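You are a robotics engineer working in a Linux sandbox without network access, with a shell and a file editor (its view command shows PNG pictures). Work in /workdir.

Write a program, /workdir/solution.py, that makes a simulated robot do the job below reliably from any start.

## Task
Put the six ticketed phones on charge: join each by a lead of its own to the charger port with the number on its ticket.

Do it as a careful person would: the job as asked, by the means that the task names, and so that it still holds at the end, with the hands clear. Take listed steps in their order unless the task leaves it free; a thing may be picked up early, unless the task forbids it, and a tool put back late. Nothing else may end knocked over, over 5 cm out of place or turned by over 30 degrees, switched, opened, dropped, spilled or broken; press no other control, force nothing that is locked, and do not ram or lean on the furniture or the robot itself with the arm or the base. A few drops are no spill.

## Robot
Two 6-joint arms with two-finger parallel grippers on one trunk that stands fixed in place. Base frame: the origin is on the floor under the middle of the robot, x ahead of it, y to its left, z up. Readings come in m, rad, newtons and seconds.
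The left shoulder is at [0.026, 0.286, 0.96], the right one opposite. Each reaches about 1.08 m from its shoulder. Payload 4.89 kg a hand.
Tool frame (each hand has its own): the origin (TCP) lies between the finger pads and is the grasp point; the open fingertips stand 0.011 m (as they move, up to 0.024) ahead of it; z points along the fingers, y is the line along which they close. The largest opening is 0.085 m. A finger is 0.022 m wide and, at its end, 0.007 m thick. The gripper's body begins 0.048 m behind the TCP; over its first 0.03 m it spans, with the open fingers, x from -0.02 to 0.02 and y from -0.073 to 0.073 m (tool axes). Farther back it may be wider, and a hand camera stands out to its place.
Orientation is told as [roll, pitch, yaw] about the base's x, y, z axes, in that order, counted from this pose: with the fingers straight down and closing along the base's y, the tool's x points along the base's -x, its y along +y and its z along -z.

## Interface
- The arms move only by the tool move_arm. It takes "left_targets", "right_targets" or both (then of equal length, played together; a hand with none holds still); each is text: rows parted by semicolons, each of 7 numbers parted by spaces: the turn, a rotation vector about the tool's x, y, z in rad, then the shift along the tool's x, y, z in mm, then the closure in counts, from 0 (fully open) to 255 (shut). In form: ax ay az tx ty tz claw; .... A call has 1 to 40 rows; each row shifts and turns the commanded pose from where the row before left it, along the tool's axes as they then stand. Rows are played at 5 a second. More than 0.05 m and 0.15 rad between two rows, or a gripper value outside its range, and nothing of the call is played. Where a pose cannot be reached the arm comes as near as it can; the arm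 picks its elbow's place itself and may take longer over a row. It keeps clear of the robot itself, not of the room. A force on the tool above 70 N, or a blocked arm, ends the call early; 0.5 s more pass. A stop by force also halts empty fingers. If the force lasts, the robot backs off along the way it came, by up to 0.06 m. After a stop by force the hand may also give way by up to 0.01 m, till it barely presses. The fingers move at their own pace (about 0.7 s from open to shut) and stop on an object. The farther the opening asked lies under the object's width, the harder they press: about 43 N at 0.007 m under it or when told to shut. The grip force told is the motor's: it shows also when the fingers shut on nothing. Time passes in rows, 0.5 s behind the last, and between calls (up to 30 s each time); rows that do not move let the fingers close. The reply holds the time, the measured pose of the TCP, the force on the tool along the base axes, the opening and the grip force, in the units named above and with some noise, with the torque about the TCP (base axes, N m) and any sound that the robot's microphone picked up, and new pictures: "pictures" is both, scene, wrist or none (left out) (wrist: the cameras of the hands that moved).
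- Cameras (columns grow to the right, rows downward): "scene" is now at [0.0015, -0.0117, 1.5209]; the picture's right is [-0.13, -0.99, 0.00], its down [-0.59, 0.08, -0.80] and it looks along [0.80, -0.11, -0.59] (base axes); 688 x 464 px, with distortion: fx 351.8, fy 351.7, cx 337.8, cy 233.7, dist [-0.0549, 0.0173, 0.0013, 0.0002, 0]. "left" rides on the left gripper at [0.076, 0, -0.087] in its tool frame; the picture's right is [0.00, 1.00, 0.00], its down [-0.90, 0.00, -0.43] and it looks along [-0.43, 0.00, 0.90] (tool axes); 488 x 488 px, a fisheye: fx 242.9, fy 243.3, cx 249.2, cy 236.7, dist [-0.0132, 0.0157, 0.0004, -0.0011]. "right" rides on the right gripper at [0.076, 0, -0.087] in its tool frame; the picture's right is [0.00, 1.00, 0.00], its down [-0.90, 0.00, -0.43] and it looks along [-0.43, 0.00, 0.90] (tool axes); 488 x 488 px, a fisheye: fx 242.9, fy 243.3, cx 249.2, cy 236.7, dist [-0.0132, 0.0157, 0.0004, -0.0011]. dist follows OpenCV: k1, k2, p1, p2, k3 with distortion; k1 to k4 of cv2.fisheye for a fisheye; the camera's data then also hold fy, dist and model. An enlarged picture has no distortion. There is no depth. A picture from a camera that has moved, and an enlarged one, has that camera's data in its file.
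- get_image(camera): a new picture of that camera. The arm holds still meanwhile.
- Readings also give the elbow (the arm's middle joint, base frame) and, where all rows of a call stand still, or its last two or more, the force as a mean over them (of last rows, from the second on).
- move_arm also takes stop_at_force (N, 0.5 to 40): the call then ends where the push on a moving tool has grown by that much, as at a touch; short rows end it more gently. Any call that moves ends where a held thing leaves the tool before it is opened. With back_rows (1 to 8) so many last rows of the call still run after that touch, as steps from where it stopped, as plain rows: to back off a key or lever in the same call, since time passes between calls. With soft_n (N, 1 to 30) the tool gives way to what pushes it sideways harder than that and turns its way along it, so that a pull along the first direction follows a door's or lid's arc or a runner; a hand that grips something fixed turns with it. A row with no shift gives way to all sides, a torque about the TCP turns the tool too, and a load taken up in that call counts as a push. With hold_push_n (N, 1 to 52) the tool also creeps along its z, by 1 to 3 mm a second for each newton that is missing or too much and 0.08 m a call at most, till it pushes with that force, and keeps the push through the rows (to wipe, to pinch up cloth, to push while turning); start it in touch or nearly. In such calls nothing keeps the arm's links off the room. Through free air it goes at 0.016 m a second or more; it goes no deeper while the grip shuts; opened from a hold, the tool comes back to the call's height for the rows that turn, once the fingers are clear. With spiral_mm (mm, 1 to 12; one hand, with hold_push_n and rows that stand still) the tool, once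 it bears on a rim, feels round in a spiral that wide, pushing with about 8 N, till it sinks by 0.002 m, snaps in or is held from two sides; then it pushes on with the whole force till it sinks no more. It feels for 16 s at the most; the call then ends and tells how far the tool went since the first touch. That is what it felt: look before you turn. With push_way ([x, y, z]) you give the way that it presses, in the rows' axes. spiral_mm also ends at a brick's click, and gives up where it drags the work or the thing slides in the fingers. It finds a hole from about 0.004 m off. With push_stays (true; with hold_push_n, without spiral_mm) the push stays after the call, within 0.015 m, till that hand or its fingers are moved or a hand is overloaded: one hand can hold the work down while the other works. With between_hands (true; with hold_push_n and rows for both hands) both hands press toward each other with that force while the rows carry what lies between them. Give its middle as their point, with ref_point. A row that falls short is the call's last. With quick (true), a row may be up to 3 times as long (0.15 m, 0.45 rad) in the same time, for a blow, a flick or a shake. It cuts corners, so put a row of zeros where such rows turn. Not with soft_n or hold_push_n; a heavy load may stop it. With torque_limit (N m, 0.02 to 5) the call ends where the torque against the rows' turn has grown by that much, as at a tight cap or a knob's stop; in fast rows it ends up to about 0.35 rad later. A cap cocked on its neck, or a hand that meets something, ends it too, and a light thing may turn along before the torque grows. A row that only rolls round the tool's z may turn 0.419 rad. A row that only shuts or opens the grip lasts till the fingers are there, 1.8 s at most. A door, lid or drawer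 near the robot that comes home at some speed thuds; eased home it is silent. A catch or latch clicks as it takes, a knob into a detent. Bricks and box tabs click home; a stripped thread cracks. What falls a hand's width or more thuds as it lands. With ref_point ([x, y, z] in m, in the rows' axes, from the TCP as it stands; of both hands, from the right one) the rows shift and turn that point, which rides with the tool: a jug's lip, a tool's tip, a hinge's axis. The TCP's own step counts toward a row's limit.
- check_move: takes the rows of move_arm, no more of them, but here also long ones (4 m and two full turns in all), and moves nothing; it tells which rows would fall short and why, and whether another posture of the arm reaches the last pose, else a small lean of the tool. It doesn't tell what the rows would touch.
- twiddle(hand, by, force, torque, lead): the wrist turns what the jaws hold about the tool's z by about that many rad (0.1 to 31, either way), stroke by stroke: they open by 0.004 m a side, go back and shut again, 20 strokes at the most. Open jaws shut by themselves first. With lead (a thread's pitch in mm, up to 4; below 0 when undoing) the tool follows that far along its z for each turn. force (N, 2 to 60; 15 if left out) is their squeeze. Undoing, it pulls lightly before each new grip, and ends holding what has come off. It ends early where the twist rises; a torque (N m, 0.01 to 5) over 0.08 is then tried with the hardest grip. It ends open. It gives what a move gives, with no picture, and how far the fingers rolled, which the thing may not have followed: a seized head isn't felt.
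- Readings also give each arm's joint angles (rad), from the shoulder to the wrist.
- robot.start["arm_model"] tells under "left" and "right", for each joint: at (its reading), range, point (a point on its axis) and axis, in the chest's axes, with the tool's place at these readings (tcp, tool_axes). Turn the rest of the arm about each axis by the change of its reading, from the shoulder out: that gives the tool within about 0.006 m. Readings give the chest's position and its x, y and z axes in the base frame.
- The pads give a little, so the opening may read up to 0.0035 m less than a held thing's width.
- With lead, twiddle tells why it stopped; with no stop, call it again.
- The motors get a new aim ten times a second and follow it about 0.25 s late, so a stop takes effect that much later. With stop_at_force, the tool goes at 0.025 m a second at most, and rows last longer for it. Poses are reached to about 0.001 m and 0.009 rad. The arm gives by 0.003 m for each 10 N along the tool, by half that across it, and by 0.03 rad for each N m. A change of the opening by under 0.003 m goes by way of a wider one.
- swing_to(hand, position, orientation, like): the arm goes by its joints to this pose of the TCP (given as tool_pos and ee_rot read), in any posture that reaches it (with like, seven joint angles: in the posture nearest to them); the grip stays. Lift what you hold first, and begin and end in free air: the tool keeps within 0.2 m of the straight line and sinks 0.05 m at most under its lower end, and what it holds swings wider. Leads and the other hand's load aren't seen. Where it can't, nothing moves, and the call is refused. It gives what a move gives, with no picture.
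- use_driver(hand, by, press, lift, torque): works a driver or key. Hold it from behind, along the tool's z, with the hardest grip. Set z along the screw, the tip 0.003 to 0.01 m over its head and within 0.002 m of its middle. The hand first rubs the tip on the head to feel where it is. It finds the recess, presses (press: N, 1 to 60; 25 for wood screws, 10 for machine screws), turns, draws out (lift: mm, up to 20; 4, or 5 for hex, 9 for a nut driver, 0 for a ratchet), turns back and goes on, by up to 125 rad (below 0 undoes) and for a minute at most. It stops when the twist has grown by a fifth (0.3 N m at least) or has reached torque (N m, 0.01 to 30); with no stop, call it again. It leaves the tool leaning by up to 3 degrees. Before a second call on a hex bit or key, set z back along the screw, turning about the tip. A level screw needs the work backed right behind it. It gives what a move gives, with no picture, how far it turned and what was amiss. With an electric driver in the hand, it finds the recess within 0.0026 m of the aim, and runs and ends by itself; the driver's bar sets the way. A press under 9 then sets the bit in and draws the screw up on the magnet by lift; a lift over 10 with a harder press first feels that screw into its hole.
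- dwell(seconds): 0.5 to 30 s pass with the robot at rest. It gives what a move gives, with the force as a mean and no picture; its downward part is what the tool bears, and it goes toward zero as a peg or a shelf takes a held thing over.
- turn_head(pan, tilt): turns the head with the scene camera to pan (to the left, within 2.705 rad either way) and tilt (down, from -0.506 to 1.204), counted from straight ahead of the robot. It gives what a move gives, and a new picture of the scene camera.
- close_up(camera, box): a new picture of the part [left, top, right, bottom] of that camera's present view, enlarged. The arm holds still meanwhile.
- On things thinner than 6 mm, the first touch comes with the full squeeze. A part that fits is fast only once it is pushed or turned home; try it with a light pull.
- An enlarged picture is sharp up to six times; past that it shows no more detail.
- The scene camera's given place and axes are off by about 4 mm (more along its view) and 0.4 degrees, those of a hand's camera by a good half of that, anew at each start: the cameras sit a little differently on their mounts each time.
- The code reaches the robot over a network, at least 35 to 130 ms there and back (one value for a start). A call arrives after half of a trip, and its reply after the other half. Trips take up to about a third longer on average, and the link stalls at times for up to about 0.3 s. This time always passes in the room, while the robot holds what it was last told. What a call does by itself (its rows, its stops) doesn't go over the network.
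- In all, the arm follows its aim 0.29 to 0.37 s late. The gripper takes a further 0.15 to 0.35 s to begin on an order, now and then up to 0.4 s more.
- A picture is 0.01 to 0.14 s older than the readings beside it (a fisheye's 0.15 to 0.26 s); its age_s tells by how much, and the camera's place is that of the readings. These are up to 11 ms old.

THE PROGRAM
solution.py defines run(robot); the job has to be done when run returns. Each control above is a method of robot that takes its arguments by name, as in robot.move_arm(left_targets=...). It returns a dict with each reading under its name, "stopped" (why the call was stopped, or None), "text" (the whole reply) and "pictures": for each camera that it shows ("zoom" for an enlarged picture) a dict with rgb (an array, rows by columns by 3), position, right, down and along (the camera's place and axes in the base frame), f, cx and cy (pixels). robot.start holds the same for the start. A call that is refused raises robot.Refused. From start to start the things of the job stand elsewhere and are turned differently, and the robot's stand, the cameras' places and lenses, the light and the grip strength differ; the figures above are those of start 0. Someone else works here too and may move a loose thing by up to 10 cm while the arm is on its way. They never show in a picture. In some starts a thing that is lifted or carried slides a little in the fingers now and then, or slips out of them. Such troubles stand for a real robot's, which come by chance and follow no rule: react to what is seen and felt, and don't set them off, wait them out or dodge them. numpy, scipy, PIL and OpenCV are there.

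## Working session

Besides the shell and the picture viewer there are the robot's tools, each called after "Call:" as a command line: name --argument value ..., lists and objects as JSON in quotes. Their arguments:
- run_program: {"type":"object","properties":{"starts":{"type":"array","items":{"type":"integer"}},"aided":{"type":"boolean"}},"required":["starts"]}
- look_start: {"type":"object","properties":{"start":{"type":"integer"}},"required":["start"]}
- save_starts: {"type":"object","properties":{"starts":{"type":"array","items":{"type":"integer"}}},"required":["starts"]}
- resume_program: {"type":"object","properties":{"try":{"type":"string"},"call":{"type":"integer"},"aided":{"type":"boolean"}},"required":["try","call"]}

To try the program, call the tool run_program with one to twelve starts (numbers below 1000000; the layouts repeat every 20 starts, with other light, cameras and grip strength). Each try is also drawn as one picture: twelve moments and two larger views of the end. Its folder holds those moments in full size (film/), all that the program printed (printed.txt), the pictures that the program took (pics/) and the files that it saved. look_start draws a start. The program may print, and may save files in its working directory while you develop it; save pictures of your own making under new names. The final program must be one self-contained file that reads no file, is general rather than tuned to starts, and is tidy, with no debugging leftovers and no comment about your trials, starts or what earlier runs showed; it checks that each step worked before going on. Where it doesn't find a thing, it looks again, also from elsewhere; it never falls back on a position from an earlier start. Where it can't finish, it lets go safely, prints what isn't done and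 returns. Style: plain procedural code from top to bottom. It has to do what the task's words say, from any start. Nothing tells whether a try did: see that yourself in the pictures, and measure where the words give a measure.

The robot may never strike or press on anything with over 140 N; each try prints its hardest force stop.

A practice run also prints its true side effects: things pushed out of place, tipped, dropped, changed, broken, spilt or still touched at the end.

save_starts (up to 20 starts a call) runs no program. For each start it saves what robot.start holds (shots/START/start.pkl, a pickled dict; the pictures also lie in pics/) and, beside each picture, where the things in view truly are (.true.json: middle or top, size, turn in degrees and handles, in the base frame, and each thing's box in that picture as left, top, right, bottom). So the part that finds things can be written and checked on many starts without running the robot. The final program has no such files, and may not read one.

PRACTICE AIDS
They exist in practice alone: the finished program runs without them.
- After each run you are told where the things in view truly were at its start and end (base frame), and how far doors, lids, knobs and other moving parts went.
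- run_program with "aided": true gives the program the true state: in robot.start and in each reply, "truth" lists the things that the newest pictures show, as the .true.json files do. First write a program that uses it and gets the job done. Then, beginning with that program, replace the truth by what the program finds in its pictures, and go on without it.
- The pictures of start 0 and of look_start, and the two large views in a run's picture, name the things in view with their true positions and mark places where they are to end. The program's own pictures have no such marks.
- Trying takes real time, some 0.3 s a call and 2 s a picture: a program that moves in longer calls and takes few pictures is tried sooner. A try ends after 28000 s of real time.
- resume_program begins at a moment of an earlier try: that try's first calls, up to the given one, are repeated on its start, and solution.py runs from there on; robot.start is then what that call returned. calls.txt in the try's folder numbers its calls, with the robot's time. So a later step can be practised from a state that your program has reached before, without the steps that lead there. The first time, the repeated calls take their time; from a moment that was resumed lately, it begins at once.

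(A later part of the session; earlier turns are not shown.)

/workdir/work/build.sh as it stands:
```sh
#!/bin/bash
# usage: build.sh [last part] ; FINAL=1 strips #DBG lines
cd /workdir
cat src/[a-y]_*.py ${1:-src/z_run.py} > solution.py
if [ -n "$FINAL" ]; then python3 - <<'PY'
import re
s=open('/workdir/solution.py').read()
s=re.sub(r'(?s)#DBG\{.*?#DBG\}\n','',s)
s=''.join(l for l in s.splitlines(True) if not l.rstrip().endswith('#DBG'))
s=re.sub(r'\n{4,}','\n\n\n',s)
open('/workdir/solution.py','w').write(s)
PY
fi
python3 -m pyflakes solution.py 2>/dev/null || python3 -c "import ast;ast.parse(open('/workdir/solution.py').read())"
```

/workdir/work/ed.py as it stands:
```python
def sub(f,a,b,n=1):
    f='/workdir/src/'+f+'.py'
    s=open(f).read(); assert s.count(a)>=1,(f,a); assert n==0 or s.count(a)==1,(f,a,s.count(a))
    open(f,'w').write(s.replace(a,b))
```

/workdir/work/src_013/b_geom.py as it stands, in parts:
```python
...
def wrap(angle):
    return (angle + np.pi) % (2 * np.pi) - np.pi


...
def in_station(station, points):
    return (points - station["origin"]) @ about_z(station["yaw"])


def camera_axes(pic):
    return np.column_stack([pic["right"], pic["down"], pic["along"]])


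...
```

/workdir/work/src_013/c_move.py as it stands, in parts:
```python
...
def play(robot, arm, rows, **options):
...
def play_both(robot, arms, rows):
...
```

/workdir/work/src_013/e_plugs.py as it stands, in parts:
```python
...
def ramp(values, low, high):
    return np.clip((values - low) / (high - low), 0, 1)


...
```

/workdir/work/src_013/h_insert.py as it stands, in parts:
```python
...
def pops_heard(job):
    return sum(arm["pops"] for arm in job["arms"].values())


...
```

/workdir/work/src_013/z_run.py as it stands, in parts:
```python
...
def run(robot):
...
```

View /workdir/work/m.png

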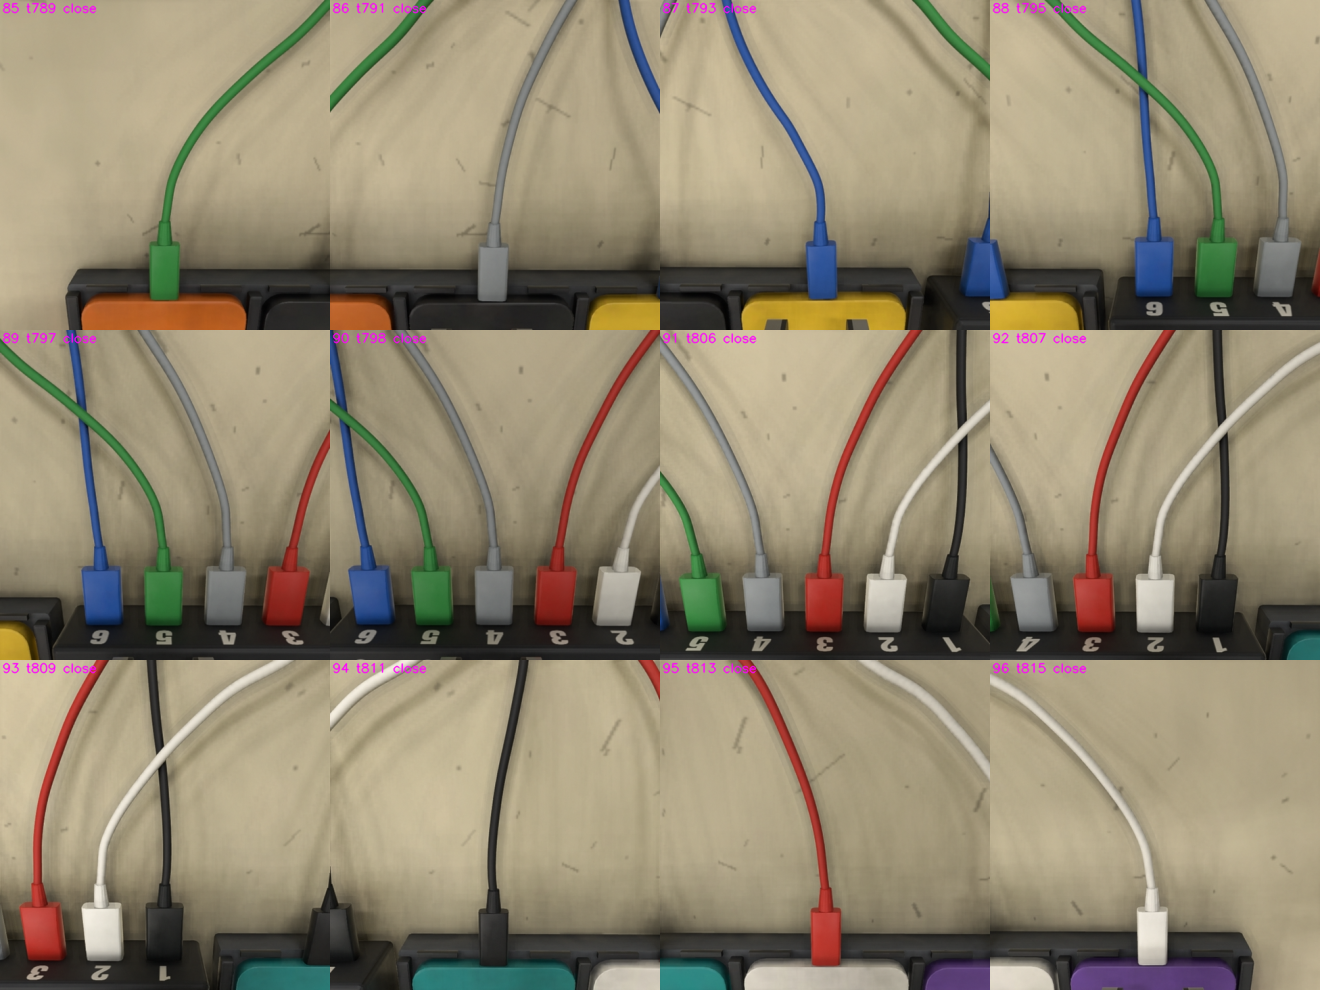

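```bash
cd /workdir && python3 - <<'EOF'
import glob,numpy as np,collections
D=collections.defaultdict(list); F=collections.defaultdict(list)
big=[]
for f in sorted(glob.glob('runs/01[0-3]_*/log.txt')):
    seen={}
    for l in open(f):
        if l.startswith('SEAT'):
            p=l.split(); k=(p[2],p[3]); sc,out,df,tu=map(float,p[4:8])
            if k in seen and sc>0.55:
                D[k].append(out-seen[k])
                if out-seen[k]>0.5: big.append((f[5:18],p[1],k,round(out-seen[k],2),df,tu))
            elif k not in seen: seen[k]=out; F[k].append(out)
for k in sorted(D):
    v=np.array(D[k]); f=np.array(F[k]); print(k,len(v),np.percentile(v,[0,5,50,95,100]).round(2),'first',np.percentile(f,[0,5,50,95,100]).round(2))
for b in big: print(b)
EOF
```

```text
Traceback (most recent call last):
  File "<stdin>", line 8, in <module>
ValueError: could not convert string to float: '[-1.17'
```

```bash
cd /workdir && python3 - <<'EOF'
import glob,numpy as np,collections
D=collections.defaultdict(list); F=collections.defaultdict(list)
big=[]
for f in sorted(glob.glob('runs/01[1-3]_*/log.txt')):
    seen={}
    for l in open(f):
        if l.startswith('SEAT'):
            p=l.split(); k=(p[2],p[3]); sc,out,df,tu=map(float,p[4:8])
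            if k in seen and sc>0.55:
                D[k].append(out-seen[k])
                if out-seen[k]>0.5: big.append((f[5:17],p[1],k,round(out-seen[k],2),df,tu))
            elif k not in seen: seen[k]=out; F[k].append(out)
for k in sorted(D):
    v=np.array(D[k]); f=np.array(F[k]); print(k,len(v),np.percentile(v,[0,5,50,95,100]).round(2),'first',np.percentile(f,[0,5,50,95,100]).round(2))
for b in big: print(b)
EOF
```

```text
('black', 'large') 61 [-0.18  0.    0.33  0.83  1.01] first [-1.85 -1.68 -1.5  -0.93 -0.82]
('black', 'small') 55 [-0.66 -0.45  0.09  0.62  0.92] first [-2.68 -2.45 -1.12 -0.36 -0.09]
('blue', 'large') 57 [-0.48 -0.18  0.32  0.84  1.65] first [-0.83 -0.82 -0.18  0.24  0.5 ]
('blue', 'small') 54 [-1.8  -0.5   0.16  0.75  0.9 ] first [-1.07 -0.82 -0.    0.82  0.83]
('green', 'large') 58 [-0.36 -0.32  0.14  1.94  8.02] first [-1.   -0.84 -0.39  0.1   0.3 ]
('green', 'small') 63 [-0.5  -0.41  0.13  2.47  5.08] first [-1.45 -1.38 -0.34  0.23  0.33]
('grey', 'large') 62 [-0.38 -0.05  0.22  1.14  4.46] first [-0.77 -0.6  -0.1   0.19  0.35]
('grey', 'small') 56 [-0.62 -0.36  0.05  0.62  7.63] first [-0.96 -0.73 -0.15  0.41  0.56]
('red', 'large') 56 [-0.84 -0.49  0.33  0.9   2.67] first [-0.68 -0.58 -0.18  0.17  0.32]
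('red', 'small') 57 [-0.32 -0.17  0.11  0.49  3.56] first [-1.85 -0.82 -0.08  0.91  1.32]
('white', 'large') 56 [-0.51 -0.25  0.02  0.38  1.72] first [0.17 0.34 0.84 1.33 1.46]
('white', 'small') 59 [-0.68 -0.43  0.04  0.56  7.36] first [-1.66 -0.98  0.01  1.58  1.69]
('011_start27/', '96', ('grey', 'small'), 0.51, 0.52, -0.76)
('011_start27/', '103', ('black', 'large'), 0.83, 0.83, -0.76)
('011_start28/', '95', ('red', 'small'), 3.56, 3.56, 3.06)
('011_start28/', '97', ('white', 'small'), 7.36, 7.37, 15.28)
('011_start28/', '98', ('grey', 'small'), 0.59, 0.58, 2.29)
('011_start28/', '99', ('blue', 'small'), 0.52, 0.52, -2.29)
('011_start28/', '131', ('grey', 'large'), 0.77, 0.77, 0.0)
('011_start28/', '132', ('grey', 'large'), 0.62, 0.62, 0.0)
('011_start28/', '133', ('red', 'large'), 0.52, 0.52, -0.76)
('011_start28/', '135', ('black', 'large'), 1.01, 1.01, 0.0)
('011_start28/', '136', ('black', 'large'), 0.67, 0.67, -0.76)
('011_start28/', '139', ('white', 'small'), 2.04, 2.22, 5.35)
('011_start30/', '91', ('black', 'small'), 0.73, 0.34, -0.0)
('011_start31/', '84', ('red', 'large'), 0.66, 0.65, 0.0)
('011_start34/', '81', ('grey', 'large'), 0.71, 0.71, 2.29)
('011_start34/', '85', ('black', 'large'), 0.52, 0.52, -0.76)
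('011_start34/', '88', ('white', 'small'), 1.04, 1.04, 0.76)
('011_start40/', '85', ('red', 'large'), 0.52, 0.52, 0.0)
('011_start45/', '99', ('grey', 'large'), 1.01, 1.02, 0.0)
('011_start45/', '100', ('grey', 'large'), 0.69, 0.7, 0.0)
('011_start45/', '101', ('red', 'large'), 0.67, 0.67, 0.0)
('011_start46/', '81', ('blue', 'large'), 0.68, 0.68, 0.0)
('011_start46/', '83', ('grey', 'large'), 0.68, 0.68, 3.06)
('011_start52/', '96', ('green', 'small'), 0.59, 0.6, -1.53)
('011_start52/', '97', ('grey', 'small'), 1.45, 1.46, 0.76)
('011_start52/', '98', ('grey', 'small'), 7.63, 7.63, -1.53)
('011_start52/', '103', ('red', 'large'), 0.68, 0.67, 0.0)
('011_start52/', '105', ('black', 'large'), 0.65, 0.65, -1.53)
('011_start52/', '154', ('black', 'large'), 0.8, 0.8, -1.53)
('011_start52/', '155', ('black', 'large'), 0.65, 0.65, -0.76)
('011_start53/', '108', ('grey', 'large'), 0.63, 0.63, 0.0)
('011_start53/', '109', ('red', 'large'), 1.0, 1.0, -0.76)
('011_start53/', '112', ('black', 'large'), 0.89, 0.89, -1.53)
('011_start53/', '113', ('black', 'large'), 0.76, 0.76, -0.76)
('011_start58/', '86', ('black', 'large'), 0.77, 0.76, -3.82)
('011_start58/', '87', ('black', 'large'), 0.53, 0.52, -0.76)
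('011_start59/', '221', ('grey', 'large'), 0.51, 0.51, 2.29)
('012_start41/', '110', ('black', 'large'), 0.51, 0.5, -1.53)
('012_start41/', '136', ('green', 'large'), 1.59, 1.58, -4.58)
('012_start42/', '111', ('blue', 'small'), 0.61, 0.61, 0.0)
('012_start42/', '127', ('red', 'large'), 0.63, 0.15, -3.06)
('012_start42/', '129', ('white', 'large'), 1.72, 2.05, -6.88)
('012_start42/', '131', ('white', 'large'), 0.77, 1.1, -3.06)
('012_start42/', '133', ('black', 'large'), 0.68, 0.68, -3.06)
('012_start42/', '145', ('blue', 'small'), 0.61, 0.61, -1.53)
('012_start47/', '151', ('grey', 'large'), 3.48, 3.48, 16.81)
('012_start47/', '153', ('grey', 'large'), 2.85, 2.85, 14.51)
('012_start47/', '155', ('grey', 'large'), 4.46, 4.46, 6.88)
('012_start47/', '185', ('green', 'large'), 1.19, 1.19, 6.88)
('012_start47/', '187', ('green', 'large'), 0.6, 0.6, 3.06)
('012_start47/', '229', ('blue', 'large'), 0.92, 0.92, 3.06)
('012_start47/', '231', ('green', 'large'), 3.94, 3.94, 17.57)
('012_start47/', '233', ('green', 'large'), 8.02, 8.02, 14.51)
('012_start47/', '271', ('blue', 'large'), 0.72, 0.72, 5.35)
('012_start47/', '287', ('blue', 'large'), 1.65, 1.65, 6.88)
('012_start47/', '289', ('blue', 'large'), 0.84, 0.84, 1.53)
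('012_start48/', '164', ('green', 'large'), 1.51, 1.51, 7.64)
('012_start48/', '166', ('green', 'large'), 1.02, 1.02, 3.06)
('012_start48/', '194', ('red', 'large'), 0.86, 0.0, -2.29)
('012_start48/', '222', ('blue', 'large'), 0.6, 0.6, 2.29)
('012_start48/', '224', ('green', 'large'), 0.57, 0.57, 2.29)
('012_start48/', '232', ('black', 'large'), 0.65, 0.65, 0.76)
('012_start48/', '234', ('black', 'small'), 0.83, 0.83, 2.29)
('012_start65/', '152', ('red', 'large'), 2.67, 2.67, 5.35)
('012_start65/', '154', ('red', 'large'), 1.21, 1.2, 3.06)
('012_start65/', '158', ('black', 'large'), 0.53, 0.54, -0.76)
('012_start72/', '137', ('blue', 'small'), 0.52, 0.52, 3.06)
('012_start72/', '189', ('green', 'small'), 1.02, 1.03, -13.75)
('012_start72/', '191', ('green', 'small'), 2.22, 2.22, -12.99)
('012_start72/', '193', ('green', 'small'), 2.44, 2.45, -15.28)
('012_start72/', '201', ('green', 'large'), 5.36, 5.36, 9.17)
('012_start72/', '210', ('green', 'small'), 2.44, 2.45, -15.28)
('012_start72/', '212', ('green', 'small'), 2.21, 2.21, -15.28)
('012_start72/', '214', ('green', 'small'), 2.18, 2.19, -15.28)
('012_start72/', '234', ('white', 'small'), 0.51, 0.5, 0.76)
('012_start72/', '250', ('green', 'small'), 2.23, 2.24, -16.04)
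('012_start72/', '252', ('green', 'small'), 2.04, 2.04, -15.28)
('012_start72/', '254', ('green', 'small'), 3.36, 3.37, -12.99)
('012_start72/', '263', ('grey', 'large'), 1.15, 1.09, 8.4)
('012_start72/', '265', ('grey', 'large'), 0.57, 0.52, 1.53)
('012_start72/', '285', ('green', 'large'), 0.82, 0.0, 1.53)
('012_start72/', '287', ('green', 'small'), 2.47, 2.47, -21.39)
('012_start72/', '289', ('green', 'small'), 5.08, 5.08, -19.1)
('012_start72/', '292', ('green', 'small'), 4.67, 4.68, -22.92)
('012_start72/', '301', ('green', 'large'), 0.81, -0.01, 2.29)
('012_start72/', '323', ('blue', 'small'), 0.9, 0.9, -0.76)
('012_start72/', '327', ('green', 'large'), 0.93, 0.11, 5.35)
('012_start72/', '329', ('grey', 'large'), 0.76, 0.7, 0.76)
('012_start72/', '355', ('green', 'large'), 0.87, 0.05, 5.35)
('012_start72/', '357', ('grey', 'large'), 0.85, 0.79, 0.76)
('012_start72/', '369', ('white', 'small'), 0.51, 0.5, 0.76)
('012_start79/', '99', ('black', 'large'), 0.67, 0.67, -1.53)
('012_start79/', '146', ('black', 'large'), 1.0, 1.0, -0.76)
('012_start79/', '148', ('black', 'small'), 0.52, 0.26, 2.29)
('012_start79/', '165', ('grey', 'large'), 0.62, 0.0, -0.76)
('012_start79/', '178', ('grey', 'large'), 0.57, -0.05, -0.76)
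('012_start79/', '184', ('black', 'large'), 0.67, 0.67, -1.53)
('012_start79/', '186', ('black', 'small'), 0.57, 0.31, 3.06)
('012_start79/', '212', ('black', 'large'), 0.67, 0.66, -1.53)
('012_start79/', '267', ('grey', 'large'), 0.72, 0.1, 0.76)
('012_start79/', '273', ('black', 'large'), 0.83, 0.82, -0.76)
('013_start100', '79', ('grey', 'small'), 0.72, 0.72, -1.53)
('013_start101', '80', ('blue', 'large'), 0.85, 0.85, 0.0)
('013_start102', '84', ('red', 'large'), 0.84, 0.84, 0.0)
('013_start103', '78', ('green', 'small'), 0.76, 0.76, -0.76)
('013_start103', '80', ('blue', 'small'), 0.74, 0.74, 0.0)
('013_start112', '87', ('blue', 'small'), 0.85, 0.85, 1.53)
('013_start116', '85', ('black', 'small'), 0.92, 0.92, 0.76)
('013_start118', '86', ('black', 'large'), 0.67, 0.67, -0.76)
('013_start119', '88', ('blue', 'small'), 0.76, 0.76, 0.0)
```

```bash
cd /workdir && FINAL=1 work/build.sh && wc -l solution.py && awk 'length>116{print FILENAME": "FNR": "length": "$0}' solution.py; python3 - <<'EOF'
import ast,re,collections
s=open('/workdir/solution.py').read(); t=ast.parse(s)
names=collections.Counter(n.id for n in ast.walk(t) if isinstance(n,ast.Name) and isinstance(n.ctx,ast.Load))
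for n in t.body:
    if isinstance(n,ast.FunctionDef):
        if not names[n.name]: print('unused fn',n.name)
        loads={x.id for x in ast.walk(n) if isinstance(x,ast.Name) and isinstance(x.ctx,ast.Load)}
        stores={x.id for x in ast.walk(n) if isinstance(x,ast.Name) and isinstance(x.ctx,ast.Store)}
        args={a.arg for f in ast.walk(n) if isinstance(f,(ast.FunctionDef,ast.Lambda)) for a in f.args.args}
        u=(stores|args)-loads-{'_'}
        if u: print(n.name,'unused',u)
        if not ast.get_docstring(n) and n.end_lineno-n.lineno>5: print('nodoc',n.name,n.end_lineno-n.lineno)
    elif isinstance(n,ast.Assign):
        for x in ast.walk(n.targets[0]):
            if isinstance(x,ast.Name) and not names[x.id]: print('unused const',x.id)
glob={n.name for n in t.body if isinstance(n,ast.FunctionDef)}|{x.id for n in t.body if isinstance(n,ast.Assign) for x in ast.walk(n.targets[0]) if isinstance(x,ast.Name)}|{'cv2','np','least_squares','linear_sum_assignment','Rotation'}
import builtins
for n in t.body:
    if isinstance(n,ast.FunctionDef):
        loads={x.id for x in ast.walk(n) if isinstance(x,ast.Name) and isinstance(x.ctx,ast.Load)}
        stores={x.id for x in ast.walk(n) if isinstance(x,ast.Name) and isinstance(x.ctx,ast.Store)}|{a.arg for f in ast.walk(n) if isinstance(f,(ast.FunctionDef,ast.Lambda)) for a in f.args.args}|{f.name for f in ast.walk(n) if isinstance(f,ast.FunctionDef)}|{f.args.vararg.arg for f in ast.walk(n) if isinstance(f,ast.FunctionDef) and f.args.vararg}|{f.args.kwarg.arg for f in ast.walk(n) if isinstance(f,ast.FunctionDef) and f.args.kwarg}|{h.name for h in ast.walk(n) if isinstance(h,ast.ExceptHandler)}
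        u=loads-stores-glob-set(dir(builtins))
        if u: print('UNDEFINED',n.name,u)
EOF
grep -n 'DBG\|note(\|event(\|COUNT\|FAULTS' solution.py
```

```text
1363 solution.py
solution.py: 191: 133:                 lens=lens, mount_error=np.zeros(6), mount_pos=axes.T @ (pic["position"] - pos), mount_axes=axes.T @ camera_axes(pic),
solution.py: 226: 118:     if (pushing or reply["stopped"]) and np.linalg.norm(np.cross(way, shift)) < 0.005 and np.linalg.norm(turn) < 0.04:
solution.py: 546: 122:         points = in_station(station, pic["position"] + rays * (station["origin"][2] + height - pic["position"][2]) / drop)
solution.py: 572: 119:     weight, *sums = [cv2.GaussianBlur(cv2.resize(bare * channel, None, fx=0.25, fy=0.25, interpolation=cv2.INTER_AREA),
solution.py: 585: 119:     maps["black"] = neutral * ramp(light, -0.45, -0.7) * np.maximum(ramp(blue - red, 0, 0.06), ramp(light, -0.9, -1.2))
solution.py: 632: 120:             best.update(score=float(scores.max()), centre=plug["centre"] + axes @ moves[scores.argmax()], yaw=wrap(yaw))
solution.py: 1325: 118:         if not checked and (not loose or any(end["seated"] and end["pops"] < pops_heard(job) for end in job["ends"])):
nodoc play 6
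nodoc play_both 8
unused fn run
nodoc run 15
```

```bash
cd /workdir/work && cat > e2.py <<'EOF'
from ed import sub
sub('c_move','''    return dict(hand=hand, pos=pos, axes=axes, way=np.zeros(3), claw=0, reply=start, readings=3, pops=0,
                lens=lens, mount_error=np.zeros(6), mount_pos=axes.T @ (pic["position"] - pos), mount_axes=axes.T @ camera_axes(pic),
                column=np.array(start["arm_model"][hand]["point"][0][:2]))''','''    return dict(hand=hand, pos=pos, axes=axes, way=np.zeros(3), claw=0, reply=start, readings=3, pops=0,
                lens=lens, mount_pos=axes.T @ (pic["position"] - pos), mount_axes=axes.T @ camera_axes(pic),
                mount_error=np.zeros(6), column=np.array(start["arm_model"][hand]["point"][0][:2]))''')
sub('c_move','''    if (pushing or reply["stopped"]) and np.linalg.norm(np.cross(way, shift)) < 0.005 and np.linalg.norm(turn) < 0.04:
''','''    on_its_way = np.linalg.norm(np.cross(way, shift)) < 0.005 and np.linalg.norm(turn) < 0.04
    if on_its_way and (pushing or reply["stopped"]):
''')
sub('c_move','''def play(robot, arm, rows, **options):
''','''def play(robot, arm, rows, **options):
    """Play any number of rows with one arm, up to the first stop."""
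''')
sub('c_move','''def play_both(robot, arms, rows):
''','''def play_both(robot, arms, rows):
    """Play rows with both arms at once, up to the first stop."""
''')
sub('e_plugs','''        points = in_station(station, pic["position"] + rays * (station["origin"][2] + height - pic["position"][2]) / drop)
''','''        depth = (station["origin"][2] + height - pic["position"][2]) / drop
        points = in_station(station, pic["position"] + rays * depth)
''')
sub('e_plugs','''    weight, *sums = [cv2.GaussianBlur(cv2.resize(bare * channel, None, fx=0.25, fy=0.25, interpolation=cv2.INTER_AREA),
                                      (0, 0), blur) for channel in (1, light, red, blue)]
''','''    coarse = [cv2.resize(bare * channel, None, fx=0.25, fy=0.25, interpolation=cv2.INTER_AREA)
              for channel in (1, light, red, blue)]
    weight, *sums = [cv2.GaussianBlur(channel, (0, 0), blur) for channel in coarse]
''')
sub('e_plugs','''    maps["black"] = neutral * ramp(light, -0.45, -0.7) * np.maximum(ramp(blue - red, 0, 0.06), ramp(light, -0.9, -1.2))
''','''    no_shadow = np.maximum(ramp(blue - red, 0, 0.06), ramp(light, -0.9, -1.2))
    maps["black"] = neutral * ramp(light, -0.45, -0.7) * no_shadow
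''')
sub('e_plugs','''            best.update(score=float(scores.max()), centre=plug["centre"] + axes @ moves[scores.argmax()], yaw=wrap(yaw))
''','''            centre = plug["centre"] + axes @ moves[scores.argmax()]
            best.update(score=float(scores.max()), centre=centre, yaw=wrap(yaw))
''')
sub('z_run','''        if not checked and (not loose or any(end["seated"] and end["pops"] < pops_heard(job) for end in job["ends"])):
''','''        popped = any(end["seated"] and end["pops"] < pops_heard(job) for end in job["ends"])
        if not checked and (popped or not loose):
''')
sub('z_run','''def run(robot):
''','''def run(robot):
    """Do the job, leave the hands clear, and tell what is not done."""
''')
sub('h_insert','''        if presses == 2 or end["out"] < 0.001 * (1 + presses) and (presses or not doubtful):
            return
''','''        home = end["out"] < 0.001 * (1 + presses) and (presses > 0 or not doubtful)
        if home or presses == 2:
            return
''')
EOF
python3 e2.py && rm e2.py && cd .. && work/build.sh && cp -r src work/src_014
```

```text
(no output)
```

Call:
run_program --starts '[104,105,106,107,108,109,110,111,132,139,133,128]'

```text
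start 104: the program ran to its end; ended at 880 s after 508 calls; force stops 0; side effects: none; picture: runs/014_start104/film.png
truly, at the start (base frame, m): white charging lead middle [0.506, 0.223, 0.74]; large white plug middle [0.607, 0.193, 0.744], turned -90.0 degrees; small white plug middle [0.606, 0.253, 0.743], turned -90.0 degrees; red charging lead middle [0.61, 0.235, 0.745]; large red plug middle [0.7, 0.181, 0.744], turned -105.0 degrees; small red plug middle [0.714, 0.24, 0.743], turned -105.0 degrees; black charging lead middle [0.57, 0.02, 0.742]; large black plug middle [0.673, 0.039, 0.744], turned -61.0 degrees; small black plug middle [0.646, 0.093, 0.743], turned -64.0 degrees; blue charging lead middle [0.593, -0.043, 0.744]; large blue plug middle [0.699, -0.029, 0.744], turned -96.0 degrees; small blue plug middle [0.686, -0.087, 0.743], turned -100.0 degrees; grey charging lead middle [0.614, -0.162, 0.742]; large grey plug middle [0.715, -0.131, 0.744], turned -89.0 degrees; small grey plug middle [0.714, -0.191, 0.743], turned -89.0 degrees; green charging lead middle [0.548, -0.315, 0.742]
truly, at the end (base frame, m): white charging lead middle [0.678, 0.184, 0.757]; large white plug middle [0.752, 0.054, 0.763], turned -91.0 degrees; small white plug middle [0.753, 0.308, 0.764], turned -90.0 degrees; red charging lead middle [0.672, 0.153, 0.753]; large red plug middle [0.753, 0.028, 0.761], turned -91.0 degrees; small red plug middle [0.753, 0.227, 0.764], turned -90.0 degrees; black charging lead middle [0.654, 0.115, 0.75]; large black plug middle [0.753, 0.08, 0.762], turned -90.0 degrees; small black plug middle [0.753, 0.148, 0.764], turned -90.0 degrees; blue charging lead middle [0.654, -0.087, 0.75]; large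 blue plug middle [0.753, -0.05, 0.762], turned -90.0 degrees; small blue plug middle [0.753, -0.118, 0.764], turned -90.0 degrees; grey charging lead middle [0.663, -0.099, 0.752]; large grey plug middle [0.753, 0.002, 0.762], turned -90.0 degrees; small grey plug middle [0.753, -0.198, 0.764], turned -90.0 degrees; green charging lead middle [0.674, -0.152, 0.756]

start 105: the program ran to its end; ended at 791 s after 478 calls; force stops 0; side effects: none; picture: runs/014_start105/film.png
truly, at the start (base frame, m): white charging lead middle [0.554, 0.099, 0.742]; large white plug middle [0.659, 0.111, 0.744], turned -67.0 degrees; small white plug middle [0.635, 0.165, 0.743], turned -67.0 degrees; red charging lead middle [0.5, -0.02, 0.742]; large red plug middle [0.605, -0.003, 0.744], turned -64.0 degrees; small red plug middle [0.577, 0.05, 0.743], turned -64.0 degrees; black charging lead middle [0.518, -0.102, 0.742]; large black plug middle [0.622, -0.113, 0.744], turned -80.0 degrees; small black plug middle [0.611, -0.054, 0.743], turned -79.0 degrees; blue charging lead middle [0.544, -0.214, 0.742]; large blue plug middle [0.631, -0.159, 0.744], turned -70.0 degrees; small blue plug middle [0.651, -0.216, 0.743], turned -70.0 degrees; grey charging lead middle [0.48, -0.299, 0.742]; large grey plug middle [0.576, -0.255, 0.744], turned -82.0 degrees; small grey plug middle [0.583, -0.314, 0.743], turned -82.0 degrees; green charging lead middle [0.473, -0.454, 0.742]
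truly, at the end (base frame, m): white charging lead middle [0.624, 0.032, 0.756]; large white plug middle [0.703, -0.096, 0.762], turned -90.0 degrees; small white plug middle [0.703, 0.158, 0.764], turned -90.0 degrees; red charging lead middle [0.613, -0.021, 0.753]; large red plug middle [0.703, -0.122, 0.762], turned -90.0 degrees; small red plug middle [0.703, 0.078, 0.764], turned -90.0 degrees; black charging lead middle [0.603, -0.036, 0.75]; large black plug middle [0.703, -0.07, 0.762], turned -90.0 degrees; small black plug middle [0.703, -0.001, 0.764], turned -90.0 degrees; blue charging lead middle [0.604, -0.229, 0.75]; large blue plug middle [0.703, -0.2, 0.762], turned -90.0 degrees; small blue plug middle [0.703, -0.268, 0.764], turned -90.0 degrees; grey charging lead middle [0.613, -0.251, 0.753]; large grey plug middle [0.703, -0.147, 0.762], turned -90.0 degrees; small grey plug middle [0.703, -0.348, 0.764], turned -90.0 degrees; green charging lead middle [0.624, -0.301, 0.755]

start 106: the program ran to its end; ended at 756 s after 439 calls; force stops 0; side effects: none; picture: runs/014_start106/film.png
truly, at the start (base frame, m): white charging lead middle [0.591, 0.117, 0.742]; large white plug middle [0.691, 0.084, 0.744], turned -91.0 degrees; small white plug middle [0.691, 0.144, 0.743], turned -91.0 degrees; red charging lead middle [0.596, 0.013, 0.742]; large red plug middle [0.692, -0.032, 0.744], turned -98.0 degrees; small red plug middle [0.699, 0.028, 0.743], turned -98.0 degrees; black charging lead middle [0.669, 0.063, 0.745]; large black plug middle [0.765, 0.023, 0.744], turned -97.0 degrees; small black plug middle [0.771, 0.082, 0.743], turned -97.0 degrees; blue charging lead middle [0.606, -0.167,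 0.742]; large blue plug middle [0.694, -0.112, 0.744], turned -68.0 degrees; small blue plug middle [0.711, -0.166, 0.743], turned -77.0 degrees; grey charging lead middle [0.673, -0.253, 0.742]; large grey plug middle [0.77, -0.21, 0.744], turned -78.0 degrees; small grey plug middle [0.774, -0.269, 0.743], turned -83.0 degrees; green charging lead middle [0.646, -0.337, 0.742]
truly, at the end (base frame, m): white charging lead middle [0.725, 0.081, 0.755]; large white plug middle [0.803, -0.046, 0.764], turned -90.0 degrees; small white plug middle [0.803, 0.208, 0.764], turned -90.0 degrees; red charging lead middle [0.703, 0.017, 0.75]; large red plug middle [0.803, -0.02, 0.762], turned -90.0 degrees; small red plug middle [0.803, 0.048, 0.764], turned -90.0 degrees; black charging lead middle [0.713, 0.027, 0.755]; large black plug middle [0.803, -0.072, 0.762], turned -90.0 degrees; small black plug middle [0.803, 0.128, 0.764], turned -90.0 degrees; blue charging lead middle [0.704, -0.187, 0.75]; large blue plug middle [0.803, -0.15, 0.762], turned -90.0 degrees; small blue plug middle [0.803, -0.218, 0.764], turned -90.0 degrees; grey charging lead middle [0.713, -0.199, 0.752]; large grey plug middle [0.803, -0.098, 0.762], turned -90.0 degrees; small grey plug middle [0.803, -0.298, 0.764], turned -90.0 degrees; green charging lead middle [0.724, -0.252, 0.756]

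start 107: the program ran to its end; ended at 745 s after 438 calls; force stops 0; side effects: none; picture: runs/014_start107/film.png
truly, at the start (base frame, m): white charging lead middle [0.616, 0.412, 0.742]; large white plug middle [0.712, 0.368, 0.744], turned -98.0 degrees; small white plug middle [0.719, 0.428, 0.743], turned -98.0 degrees; red charging lead middle [0.589, 0.217, 0.742]; large red plug middle [0.692, 0.19, 0.744], turned -90.0 degrees; small red plug middle [0.688, 0.249, 0.743], turned -88.0 degrees; black charging lead middle [0.563, 0.156, 0.743]; large black plug middle [0.645, 0.084, 0.744], turned -122.0 degrees; small black plug middle [0.663, 0.141, 0.743], turned -115.0 degrees; blue charging lead middle [0.588, 0.001, 0.742]; large blue plug middle [0.689, 0.031, 0.744], turned -90.0 degrees; small blue plug middle [0.687, -0.029, 0.743], turned -90.0 degrees; grey charging lead middle [0.56, -0.139, 0.742]; large grey plug middle [0.646, -0.079, 0.744], turned -72.0 degrees; small grey plug middle [0.664, -0.136, 0.743], turned -72.0 degrees; green charging lead middle [0.617, -0.255, 0.742]
truly, at the end (base frame, m): white charging lead middle [0.675, 0.232, 0.756]; large white plug middle [0.753, 0.104, 0.762], turned -90.0 degrees; small white plug middle [0.753, 0.358, 0.764], turned -90.0 degrees; red charging lead middle [0.663, 0.179, 0.753]; large red plug middle [0.753, 0.078, 0.762], turned -90.0 degrees; small red plug middle [0.753, 0.278, 0.764], turned -90.0 degrees; black charging lead middle [0.654, 0.167, 0.75]; large black plug middle [0.753, 0.13, 0.762], turned -90.0 degrees; small black plug middle [0.753, 0.198, 0.764], turned -90.0 degrees; blue charging lead middle [0.654, -0.037, 0.75];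 large blue plug middle [0.753, 0.0, 0.762], turned -90.0 degrees; small blue plug middle [0.753, -0.068, 0.764], turned -90.0 degrees; grey charging lead middle [0.663, -0.049, 0.753]; large grey plug middle [0.753, 0.052, 0.762], turned -90.0 degrees; small grey plug middle [0.753, -0.148, 0.764], turned -90.0 degrees; green charging lead middle [0.674, -0.102, 0.756]

start 108: the program ran to its end; ended at 800 s after 463 calls; force stops 0; side effects: none; picture: runs/014_start108/film.png
truly, at the start (base frame, m): white charging lead middle [0.597, 0.213, 0.743]; large white plug middle [0.703, 0.215, 0.744], turned -72.0 degrees; small white plug middle [0.683, 0.273, 0.743], turned -74.0 degrees; red charging lead middle [0.595, 0.16, 0.743]; large red plug middle [0.688, 0.109, 0.744], turned -102.0 degrees; small red plug middle [0.698, 0.169, 0.744], turned -102.0 degrees; black charging lead middle [0.591, -0.032, 0.743]; large black plug middle [0.696, 0.011, 0.744], turned -55.0 degrees; small black plug middle [0.64, 0.053, 0.743], turned -50.0 degrees; blue charging lead middle [0.59, -0.058, 0.743]; large blue plug middle [0.694, -0.045, 0.745], turned -94.0 degrees; small blue plug middle [0.685, -0.103, 0.743], turned -99.0 degrees; grey charging lead middle [0.547, -0.233, 0.742]; large grey plug middle [0.641, -0.186, 0.744], turned -80.0 degrees; small grey plug middle [0.651, -0.245, 0.743], turned -80.0 degrees; green charging lead middle [0.618, -0.356, 0.742]
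truly, at the end (base frame, m): white charging lead middle [0.685, 0.135, 0.761]; large white plug middle [0.753, 0.004, 0.762], turned -90.0 degrees; small white plug middle [0.753, 0.257, 0.764], turned -90.0 degrees; red charging lead middle [0.684, 0.067, 0.756]; large red plug middle [0.753, -0.022, 0.762], turned -90.0 degrees; small red plug middle [0.752, 0.176, 0.764], turned -86.0 degrees; black charging lead middle [0.671, 0.022, 0.75]; large black plug middle [0.753, 0.03, 0.762], turned -90.0 degrees; small black plug middle [0.753, 0.098, 0.764], turned -90.0 degrees; blue charging lead middle [0.665, -0.1, 0.751]; large blue plug middle [0.753, -0.1, 0.762], turned -90.0 degrees; small blue plug middle [0.753, -0.168, 0.764], turned -90.0 degrees; grey charging lead middle [0.663, -0.149, 0.752]; large grey plug middle [0.753, -0.048, 0.762], turned -90.0 degrees; small grey plug middle [0.753, -0.248, 0.764], turned -90.0 degrees; green charging lead middle [0.674, -0.202, 0.755]

start 109: the program ran to its end; ended at 775 s after 461 calls; force stops 0; side effects: none; picture: runs/014_start109/film.png
truly, at the start (base frame, m): white charging lead middle [0.486, 0.343, 0.743]; large white plug middle [0.546, 0.254, 0.745], turned -129.0 degrees; small white plug middle [0.584, 0.307, 0.743], turned -127.0 degrees; red charging lead middle [0.51, 0.246, 0.742]; large red plug middle [0.605, 0.2, 0.744], turned -100.0 degrees; small red plug middle [0.614, 0.259, 0.743], turned -102.0 degrees; black charging lead middle [0.513, 0.072, 0.743]; large black plug middle [0.621, 0.037, 0.744], turned -91.0 degrees; small black plug middle [0.606, 0.102, 0.743], turned -97.0 degrees; blue charging lead middle [0.454, 0.068, 0.742];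 large blue plug middle [0.559, 0.069, 0.744], turned -102.0 degrees; small blue plug middle [0.542, 0.012, 0.743], turned -105.0 degrees; grey charging lead middle [0.417, -0.094, 0.741]; large grey plug middle [0.517, -0.06, 0.744], turned -87.0 degrees; small grey plug middle [0.518, -0.12, 0.743], turned -87.0 degrees; green charging lead middle [0.467, -0.277, 0.742]
truly, at the end (base frame, m): white charging lead middle [0.575, 0.181, 0.755]; large white plug middle [0.653, 0.054, 0.762], turned -90.0 degrees; small white plug middle [0.653, 0.308, 0.764], turned -90.0 degrees; red charging lead middle [0.563, 0.129, 0.752]; large red plug middle [0.653, 0.028, 0.762], turned -90.0 degrees; small red plug middle [0.653, 0.229, 0.764], turned -90.0 degrees; black charging lead middle [0.575, 0.068, 0.752]; large black plug middle [0.653, 0.08, 0.762], turned -90.0 degrees; small black plug middle [0.653, 0.148, 0.764], turned -90.0 degrees; blue charging lead middle [0.563, -0.053, 0.75]; large blue plug middle [0.653, -0.05, 0.761], turned -90.0 degrees; small blue plug middle [0.653, -0.118, 0.764], turned -90.0 degrees; grey charging lead middle [0.563, -0.099, 0.751]; large grey plug middle [0.653, 0.002, 0.761], turned -90.0 degrees; small grey plug middle [0.653, -0.198, 0.764], turned -90.0 degrees; green charging lead middle [0.574, -0.152, 0.754]

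start 110: the program ran to its end; ended at 750 s after 457 calls; force stops 0; side effects: none; picture: runs/014_start110/film.png
truly, at the start (base frame, m): white charging lead middle [0.417, 0.292, 0.741]; large white plug middle [0.515, 0.253, 0.744], turned -95.0 degrees; small white plug middle [0.519, 0.313, 0.743], turned -95.0 degrees; red charging lead middle [0.508, 0.119, 0.743]; large red plug middle [0.61, 0.148, 0.744], turned -59.0 degrees; small red plug middle [0.576, 0.198, 0.743], turned -57.0 degrees; black charging lead middle [0.51, 0.054, 0.744]; large black plug middle [0.612, 0.031, 0.744], turned -87.0 degrees; small black plug middle [0.608, 0.091, 0.744], turned -87.0 degrees; blue charging lead middle [0.488, 0.009, 0.743]; large blue plug middle [0.593, -0.012, 0.745], turned -115.0 degrees; small blue plug middle [0.563, -0.063, 0.743], turned -117.0 degrees; grey charging lead middle [0.482, -0.142, 0.742]; large grey plug middle [0.585, -0.117, 0.744], turned -93.0 degrees; small grey plug middle [0.581, -0.177, 0.743], turned -93.0 degrees; green charging lead middle [0.424, -0.238, 0.742]
truly, at the end (base frame, m): white charging lead middle [0.575, 0.181, 0.755]; large white plug middle [0.653, 0.054, 0.762], turned -90.0 degrees; small white plug middle [0.653, 0.308, 0.764], turned -90.0 degrees; red charging lead middle [0.574, 0.129, 0.753]; large red plug middle [0.653, 0.028, 0.762], turned -91.0 degrees; small red plug middle [0.653, 0.228, 0.764], turned -90.0 degrees; black charging lead middle [0.579, 0.072, 0.751]; large black plug middle [0.653, 0.08, 0.762], turned -90.0 degrees; small black plug middle [0.653, 0.148, 0.764], turned -90.0 degrees; blue charging lead middle [0.57, -0.042, 0.752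]; large blue plug middle [0.653, -0.05, 0.762], turned -90.0 degrees; small blue plug middle [0.653, -0.118, 0.764], turned -90.0 degrees; grey charging lead middle [0.563, -0.098, 0.752]; large grey plug middle [0.653, 0.002, 0.762], turned -90.0 degrees; small grey plug middle [0.653, -0.198, 0.764], turned -90.0 degrees; green charging lead middle [0.574, -0.151, 0.755]

start 111: the program ran to its end; ended at 741 s after 442 calls; force stops 0; side effects: none; picture: runs/014_start111/film.png
truly, at the start (base frame, m): white charging lead middle [0.43, 0.31, 0.742]; large white plug middle [0.534, 0.292, 0.744], turned -84.0 degrees; small white plug middle [0.526, 0.351, 0.743], turned -84.0 degrees; red charging lead middle [0.482, 0.206, 0.742]; large red plug middle [0.587, 0.191, 0.744], turned -82.0 degrees; small red plug middle [0.577, 0.25, 0.743], turned -82.0 degrees; black charging lead middle [0.484, 0.102, 0.742]; large black plug middle [0.585, 0.071, 0.744], turned -91.0 degrees; small black plug middle [0.585, 0.131, 0.743], turned -91.0 degrees; blue charging lead middle [0.475, -0.018, 0.743]; large blue plug middle [0.57, 0.028, 0.744], turned -82.0 degrees; small blue plug middle [0.578, -0.032, 0.743], turned -82.0 degrees; grey charging lead middle [0.45, -0.076, 0.743]; large grey plug middle [0.555, -0.08, 0.745], turned -109.0 degrees; small grey plug middle [0.535, -0.137, 0.743], turned -109.0 degrees; green charging lead middle [0.507, -0.233, 0.742]
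truly, at the end (base frame, m): white charging lead middle [0.574, 0.231, 0.756]; large white plug middle [0.653, 0.104, 0.762], turned -90.0 degrees; small white plug middle [0.653, 0.358, 0.764], turned -90.0 degrees; red charging lead middle [0.563, 0.179, 0.753]; large red plug middle [0.653, 0.078, 0.762], turned -90.0 degrees; small red plug middle [0.653, 0.278, 0.764], turned -90.0 degrees; black charging lead middle [0.554, 0.168, 0.75]; large black plug middle [0.653, 0.13, 0.762], turned -90.0 degrees; small black plug middle [0.653, 0.199, 0.764], turned -90.0 degrees; blue charging lead middle [0.554, -0.032, 0.751]; large blue plug middle [0.653, 0.0, 0.762], turned -90.0 degrees; small blue plug middle [0.653, -0.068, 0.764], turned -90.0 degrees; grey charging lead middle [0.563, -0.048, 0.752]; large grey plug middle [0.653, 0.052, 0.762], turned -91.0 degrees; small grey plug middle [0.653, -0.148, 0.764], turned -90.0 degrees; green charging lead middle [0.574, -0.101, 0.755]

start 132: the program ran to its end; ended at 1053 s after 624 calls; force stops 0; side effects: none; picture: runs/014_start132/film.png
truly, at the start (base frame, m): white charging lead middle [0.516, 0.345, 0.742]; large white plug middle [0.612, 0.3, 0.744], turned -99.0 degrees; small white plug middle [0.619, 0.359, 0.743], turned -99.0 degrees; red charging lead middle [0.49, 0.178, 0.742]; large red plug middle [0.588, 0.139, 0.744], turned -95.0 degrees; small red plug middle [0.592, 0.198, 0.743], turned -95.0 degrees; black charging lead middle [0.509, 0.054, 0.742]; large black plug middle [0.61, 0.025, 0.744], turned -89.0 degrees; small black plug middle [0.609, 0.085, 0.743], turned -90.0 degrees; blue charging lead middle [0.519, -0.072, 0.745]; large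 blue plug middle [0.607, -0.015, 0.744], turned -75.0 degrees; small blue plug middle [0.622, -0.073, 0.743], turned -75.0 degrees; grey charging lead middle [0.448, -0.085, 0.742]; large grey plug middle [0.543, -0.041, 0.744], turned -82.0 degrees; small grey plug middle [0.551, -0.1, 0.743], turned -82.0 degrees; green charging lead middle [0.52, -0.228, 0.742]
truly, at the end (base frame, m): white charging lead middle [0.575, 0.181, 0.756]; large white plug middle [0.653, 0.054, 0.762], turned -90.0 degrees; small white plug middle [0.653, 0.308, 0.764], turned -90.0 degrees; red charging lead middle [0.563, 0.129, 0.752]; large red plug middle [0.653, 0.028, 0.761], turned -90.0 degrees; small red plug middle [0.653, 0.228, 0.764], turned -90.0 degrees; black charging lead middle [0.563, 0.124, 0.752]; large black plug middle [0.653, 0.08, 0.761], turned 90.0 degrees; small black plug middle [0.653, 0.148, 0.764], turned 90.0 degrees; blue charging lead middle [0.557, -0.103, 0.751]; large blue plug middle [0.653, -0.05, 0.762], turned -90.0 degrees; small blue plug middle [0.652, -0.12, 0.765], turned -86.0 degrees; grey charging lead middle [0.563, -0.1, 0.753]; large grey plug middle [0.653, 0.002, 0.762], turned -90.0 degrees; small grey plug middle [0.653, -0.198, 0.764], turned -90.0 degrees; green charging lead middle [0.574, -0.152, 0.756]

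start 139: the program ran to its end; ended at 891 s after 535 calls; force stops 1, the hardest at 70 N; side effects: none; picture: runs/014_start139/film.png
truly, at the start (base frame, m): white charging lead middle [0.508, 0.212, 0.742]; large white plug middle [0.598, 0.157, 0.744], turned -104.0 degrees; small white plug middle [0.612, 0.216, 0.743], turned -105.0 degrees; red charging lead middle [0.564, 0.151, 0.743]; large red plug middle [0.64, 0.077, 0.744], turned -114.0 degrees; small red plug middle [0.663, 0.133, 0.743], turned -114.0 degrees; black charging lead middle [0.541, 0.011, 0.743]; large black plug middle [0.617, -0.046, 0.745], turned -102.0 degrees; small black plug middle [0.653, 0.003, 0.743], turned -108.0 degrees; blue charging lead middle [0.548, -0.078, 0.743]; large blue plug middle [0.649, -0.1, 0.744], turned -118.0 degrees; small blue plug middle [0.623, -0.153, 0.743], turned -120.0 degrees; grey charging lead middle [0.472, -0.196, 0.741]; large grey plug middle [0.564, -0.145, 0.744], turned -78.0 degrees; small grey plug middle [0.576, -0.204, 0.743], turned -78.0 degrees; green charging lead middle [0.551, -0.275, 0.742]
truly, at the end (base frame, m): white charging lead middle [0.625, 0.081, 0.753]; large white plug middle [0.703, -0.046, 0.763], turned -90.0 degrees; small white plug middle [0.703, 0.208, 0.764], turned -90.0 degrees; red charging lead middle [0.613, 0.032, 0.752]; large red plug middle [0.703, -0.072, 0.762], turned -90.0 degrees; small red plug middle [0.703, 0.128, 0.764], turned -90.0 degrees; black charging lead middle [0.614, -0.018, 0.75]; large black plug middle [0.703, -0.02, 0.762], turned -90.0 degrees; small black plug middle [0.703, 0.048, 0.764], turned -90.0 degrees; blue charging lead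 middle [0.624, -0.14, 0.751]; large blue plug middle [0.703, -0.15, 0.761], turned -90.0 degrees; small blue plug middle [0.703, -0.217, 0.764], turned -90.0 degrees; grey charging lead middle [0.613, -0.198, 0.751]; large grey plug middle [0.703, -0.097, 0.762], turned -90.0 degrees; small grey plug middle [0.703, -0.298, 0.764], turned -90.0 degrees; green charging lead middle [0.624, -0.252, 0.754]

start 133: the program ran to its end; ended at 991 s after 569 calls; force stops 0; side effects: none; picture: runs/014_start133/film.png
truly, at the start (base frame, m): white charging lead middle [0.605, 0.264, 0.742]; large white plug middle [0.704, 0.265, 0.744], turned -70.0 degrees; small white plug middle [0.697, 0.326, 0.743], turned -65.0 degrees; red charging lead middle [0.605, 0.171, 0.742]; large red plug middle [0.71, 0.14, 0.744], turned -94.0 degrees; small red plug middle [0.701, 0.196, 0.743], turned -90.0 degrees; black charging lead middle [0.654, 0.024, 0.743]; large black plug middle [0.759, 0.039, 0.744], turned -65.0 degrees; small black plug middle [0.733, 0.092, 0.743], turned -62.0 degrees; blue charging lead middle [0.632, -0.04, 0.743]; large blue plug middle [0.728, -0.011, 0.745], turned -93.0 degrees; small blue plug middle [0.737, -0.069, 0.743], turned -90.0 degrees; grey charging lead middle [0.567, -0.099, 0.741]; large grey plug middle [0.66, -0.048, 0.744], turned -79.0 degrees; small grey plug middle [0.671, -0.107, 0.743], turned -78.0 degrees; green charging lead middle [0.672, -0.269, 0.742]
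truly, at the end (base frame, m): white charging lead middle [0.725, 0.181, 0.755]; large white plug middle [0.803, 0.054, 0.762], turned -90.0 degrees; small white plug middle [0.803, 0.308, 0.764], turned -90.0 degrees; red charging lead middle [0.713, 0.129, 0.752]; large red plug middle [0.803, 0.028, 0.762], turned -90.0 degrees; small red plug middle [0.803, 0.228, 0.764], turned -90.0 degrees; black charging lead middle [0.727, 0.066, 0.751]; large black plug middle [0.803, 0.08, 0.762], turned -90.0 degrees; small black plug middle [0.803, 0.148, 0.764], turned -90.0 degrees; blue charging lead middle [0.712, -0.055, 0.751]; large blue plug middle [0.803, -0.05, 0.762], turned -90.0 degrees; small blue plug middle [0.803, -0.118, 0.764], turned -90.0 degrees; grey charging lead middle [0.713, -0.097, 0.751]; large grey plug middle [0.802, 0.002, 0.762], turned -89.0 degrees; small grey plug middle [0.803, -0.198, 0.764], turned -90.0 degrees; green charging lead middle [0.724, -0.152, 0.755]

start 128: the program ran to its end; ended at 864 s after 506 calls; force stops 0; side effects: none; picture: runs/014_start128/film.png
truly, at the start (base frame, m): white charging lead middle [0.597, 0.213, 0.743]; large white plug middle [0.703, 0.215, 0.744], turned -72.0 degrees; small white plug middle [0.683, 0.273, 0.743], turned -74.0 degrees; red charging lead middle [0.595, 0.16, 0.743]; large red plug middle [0.688, 0.109, 0.744], turned -101.0 degrees; small red plug middle [0.698, 0.169, 0.744], turned -102.0 degrees; black charging lead middle [0.591, -0.032, 0.743]; large black plug middle [0.696, 0.011, 0.744], turned -55.0 degrees; small black plug middle [0.64, 0.054, 0.743], turned -50.0 degrees; blue charging lead middle [0.59, -0.058, 0.743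]; large blue plug middle [0.694, -0.044, 0.745], turned -94.0 degrees; small blue plug middle [0.685, -0.103, 0.743], turned -99.0 degrees; grey charging lead middle [0.547, -0.233, 0.742]; large grey plug middle [0.641, -0.185, 0.744], turned -80.0 degrees; small grey plug middle [0.651, -0.245, 0.743], turned -80.0 degrees; green charging lead middle [0.618, -0.356, 0.742]
truly, at the end (base frame, m): white charging lead middle [0.686, 0.136, 0.759]; large white plug middle [0.753, 0.005, 0.762], turned -90.0 degrees; small white plug middle [0.753, 0.258, 0.764], turned -90.0 degrees; red charging lead middle [0.687, 0.069, 0.754]; large red plug middle [0.753, -0.021, 0.762], turned -91.0 degrees; small red plug middle [0.752, 0.177, 0.764], turned -89.0 degrees; black charging lead middle [0.672, 0.023, 0.749]; large black plug middle [0.753, 0.03, 0.762], turned -90.0 degrees; small black plug middle [0.753, 0.099, 0.764], turned -90.0 degrees; blue charging lead middle [0.665, -0.099, 0.751]; large blue plug middle [0.753, -0.099, 0.762], turned -90.0 degrees; small blue plug middle [0.753, -0.167, 0.764], turned -90.0 degrees; grey charging lead middle [0.663, -0.148, 0.752]; large grey plug middle [0.753, -0.047, 0.762], turned -90.0 degrees; small grey plug middle [0.753, -0.247, 0.764], turned -90.0 degrees; green charging lead middle [0.674, -0.201, 0.755]
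```

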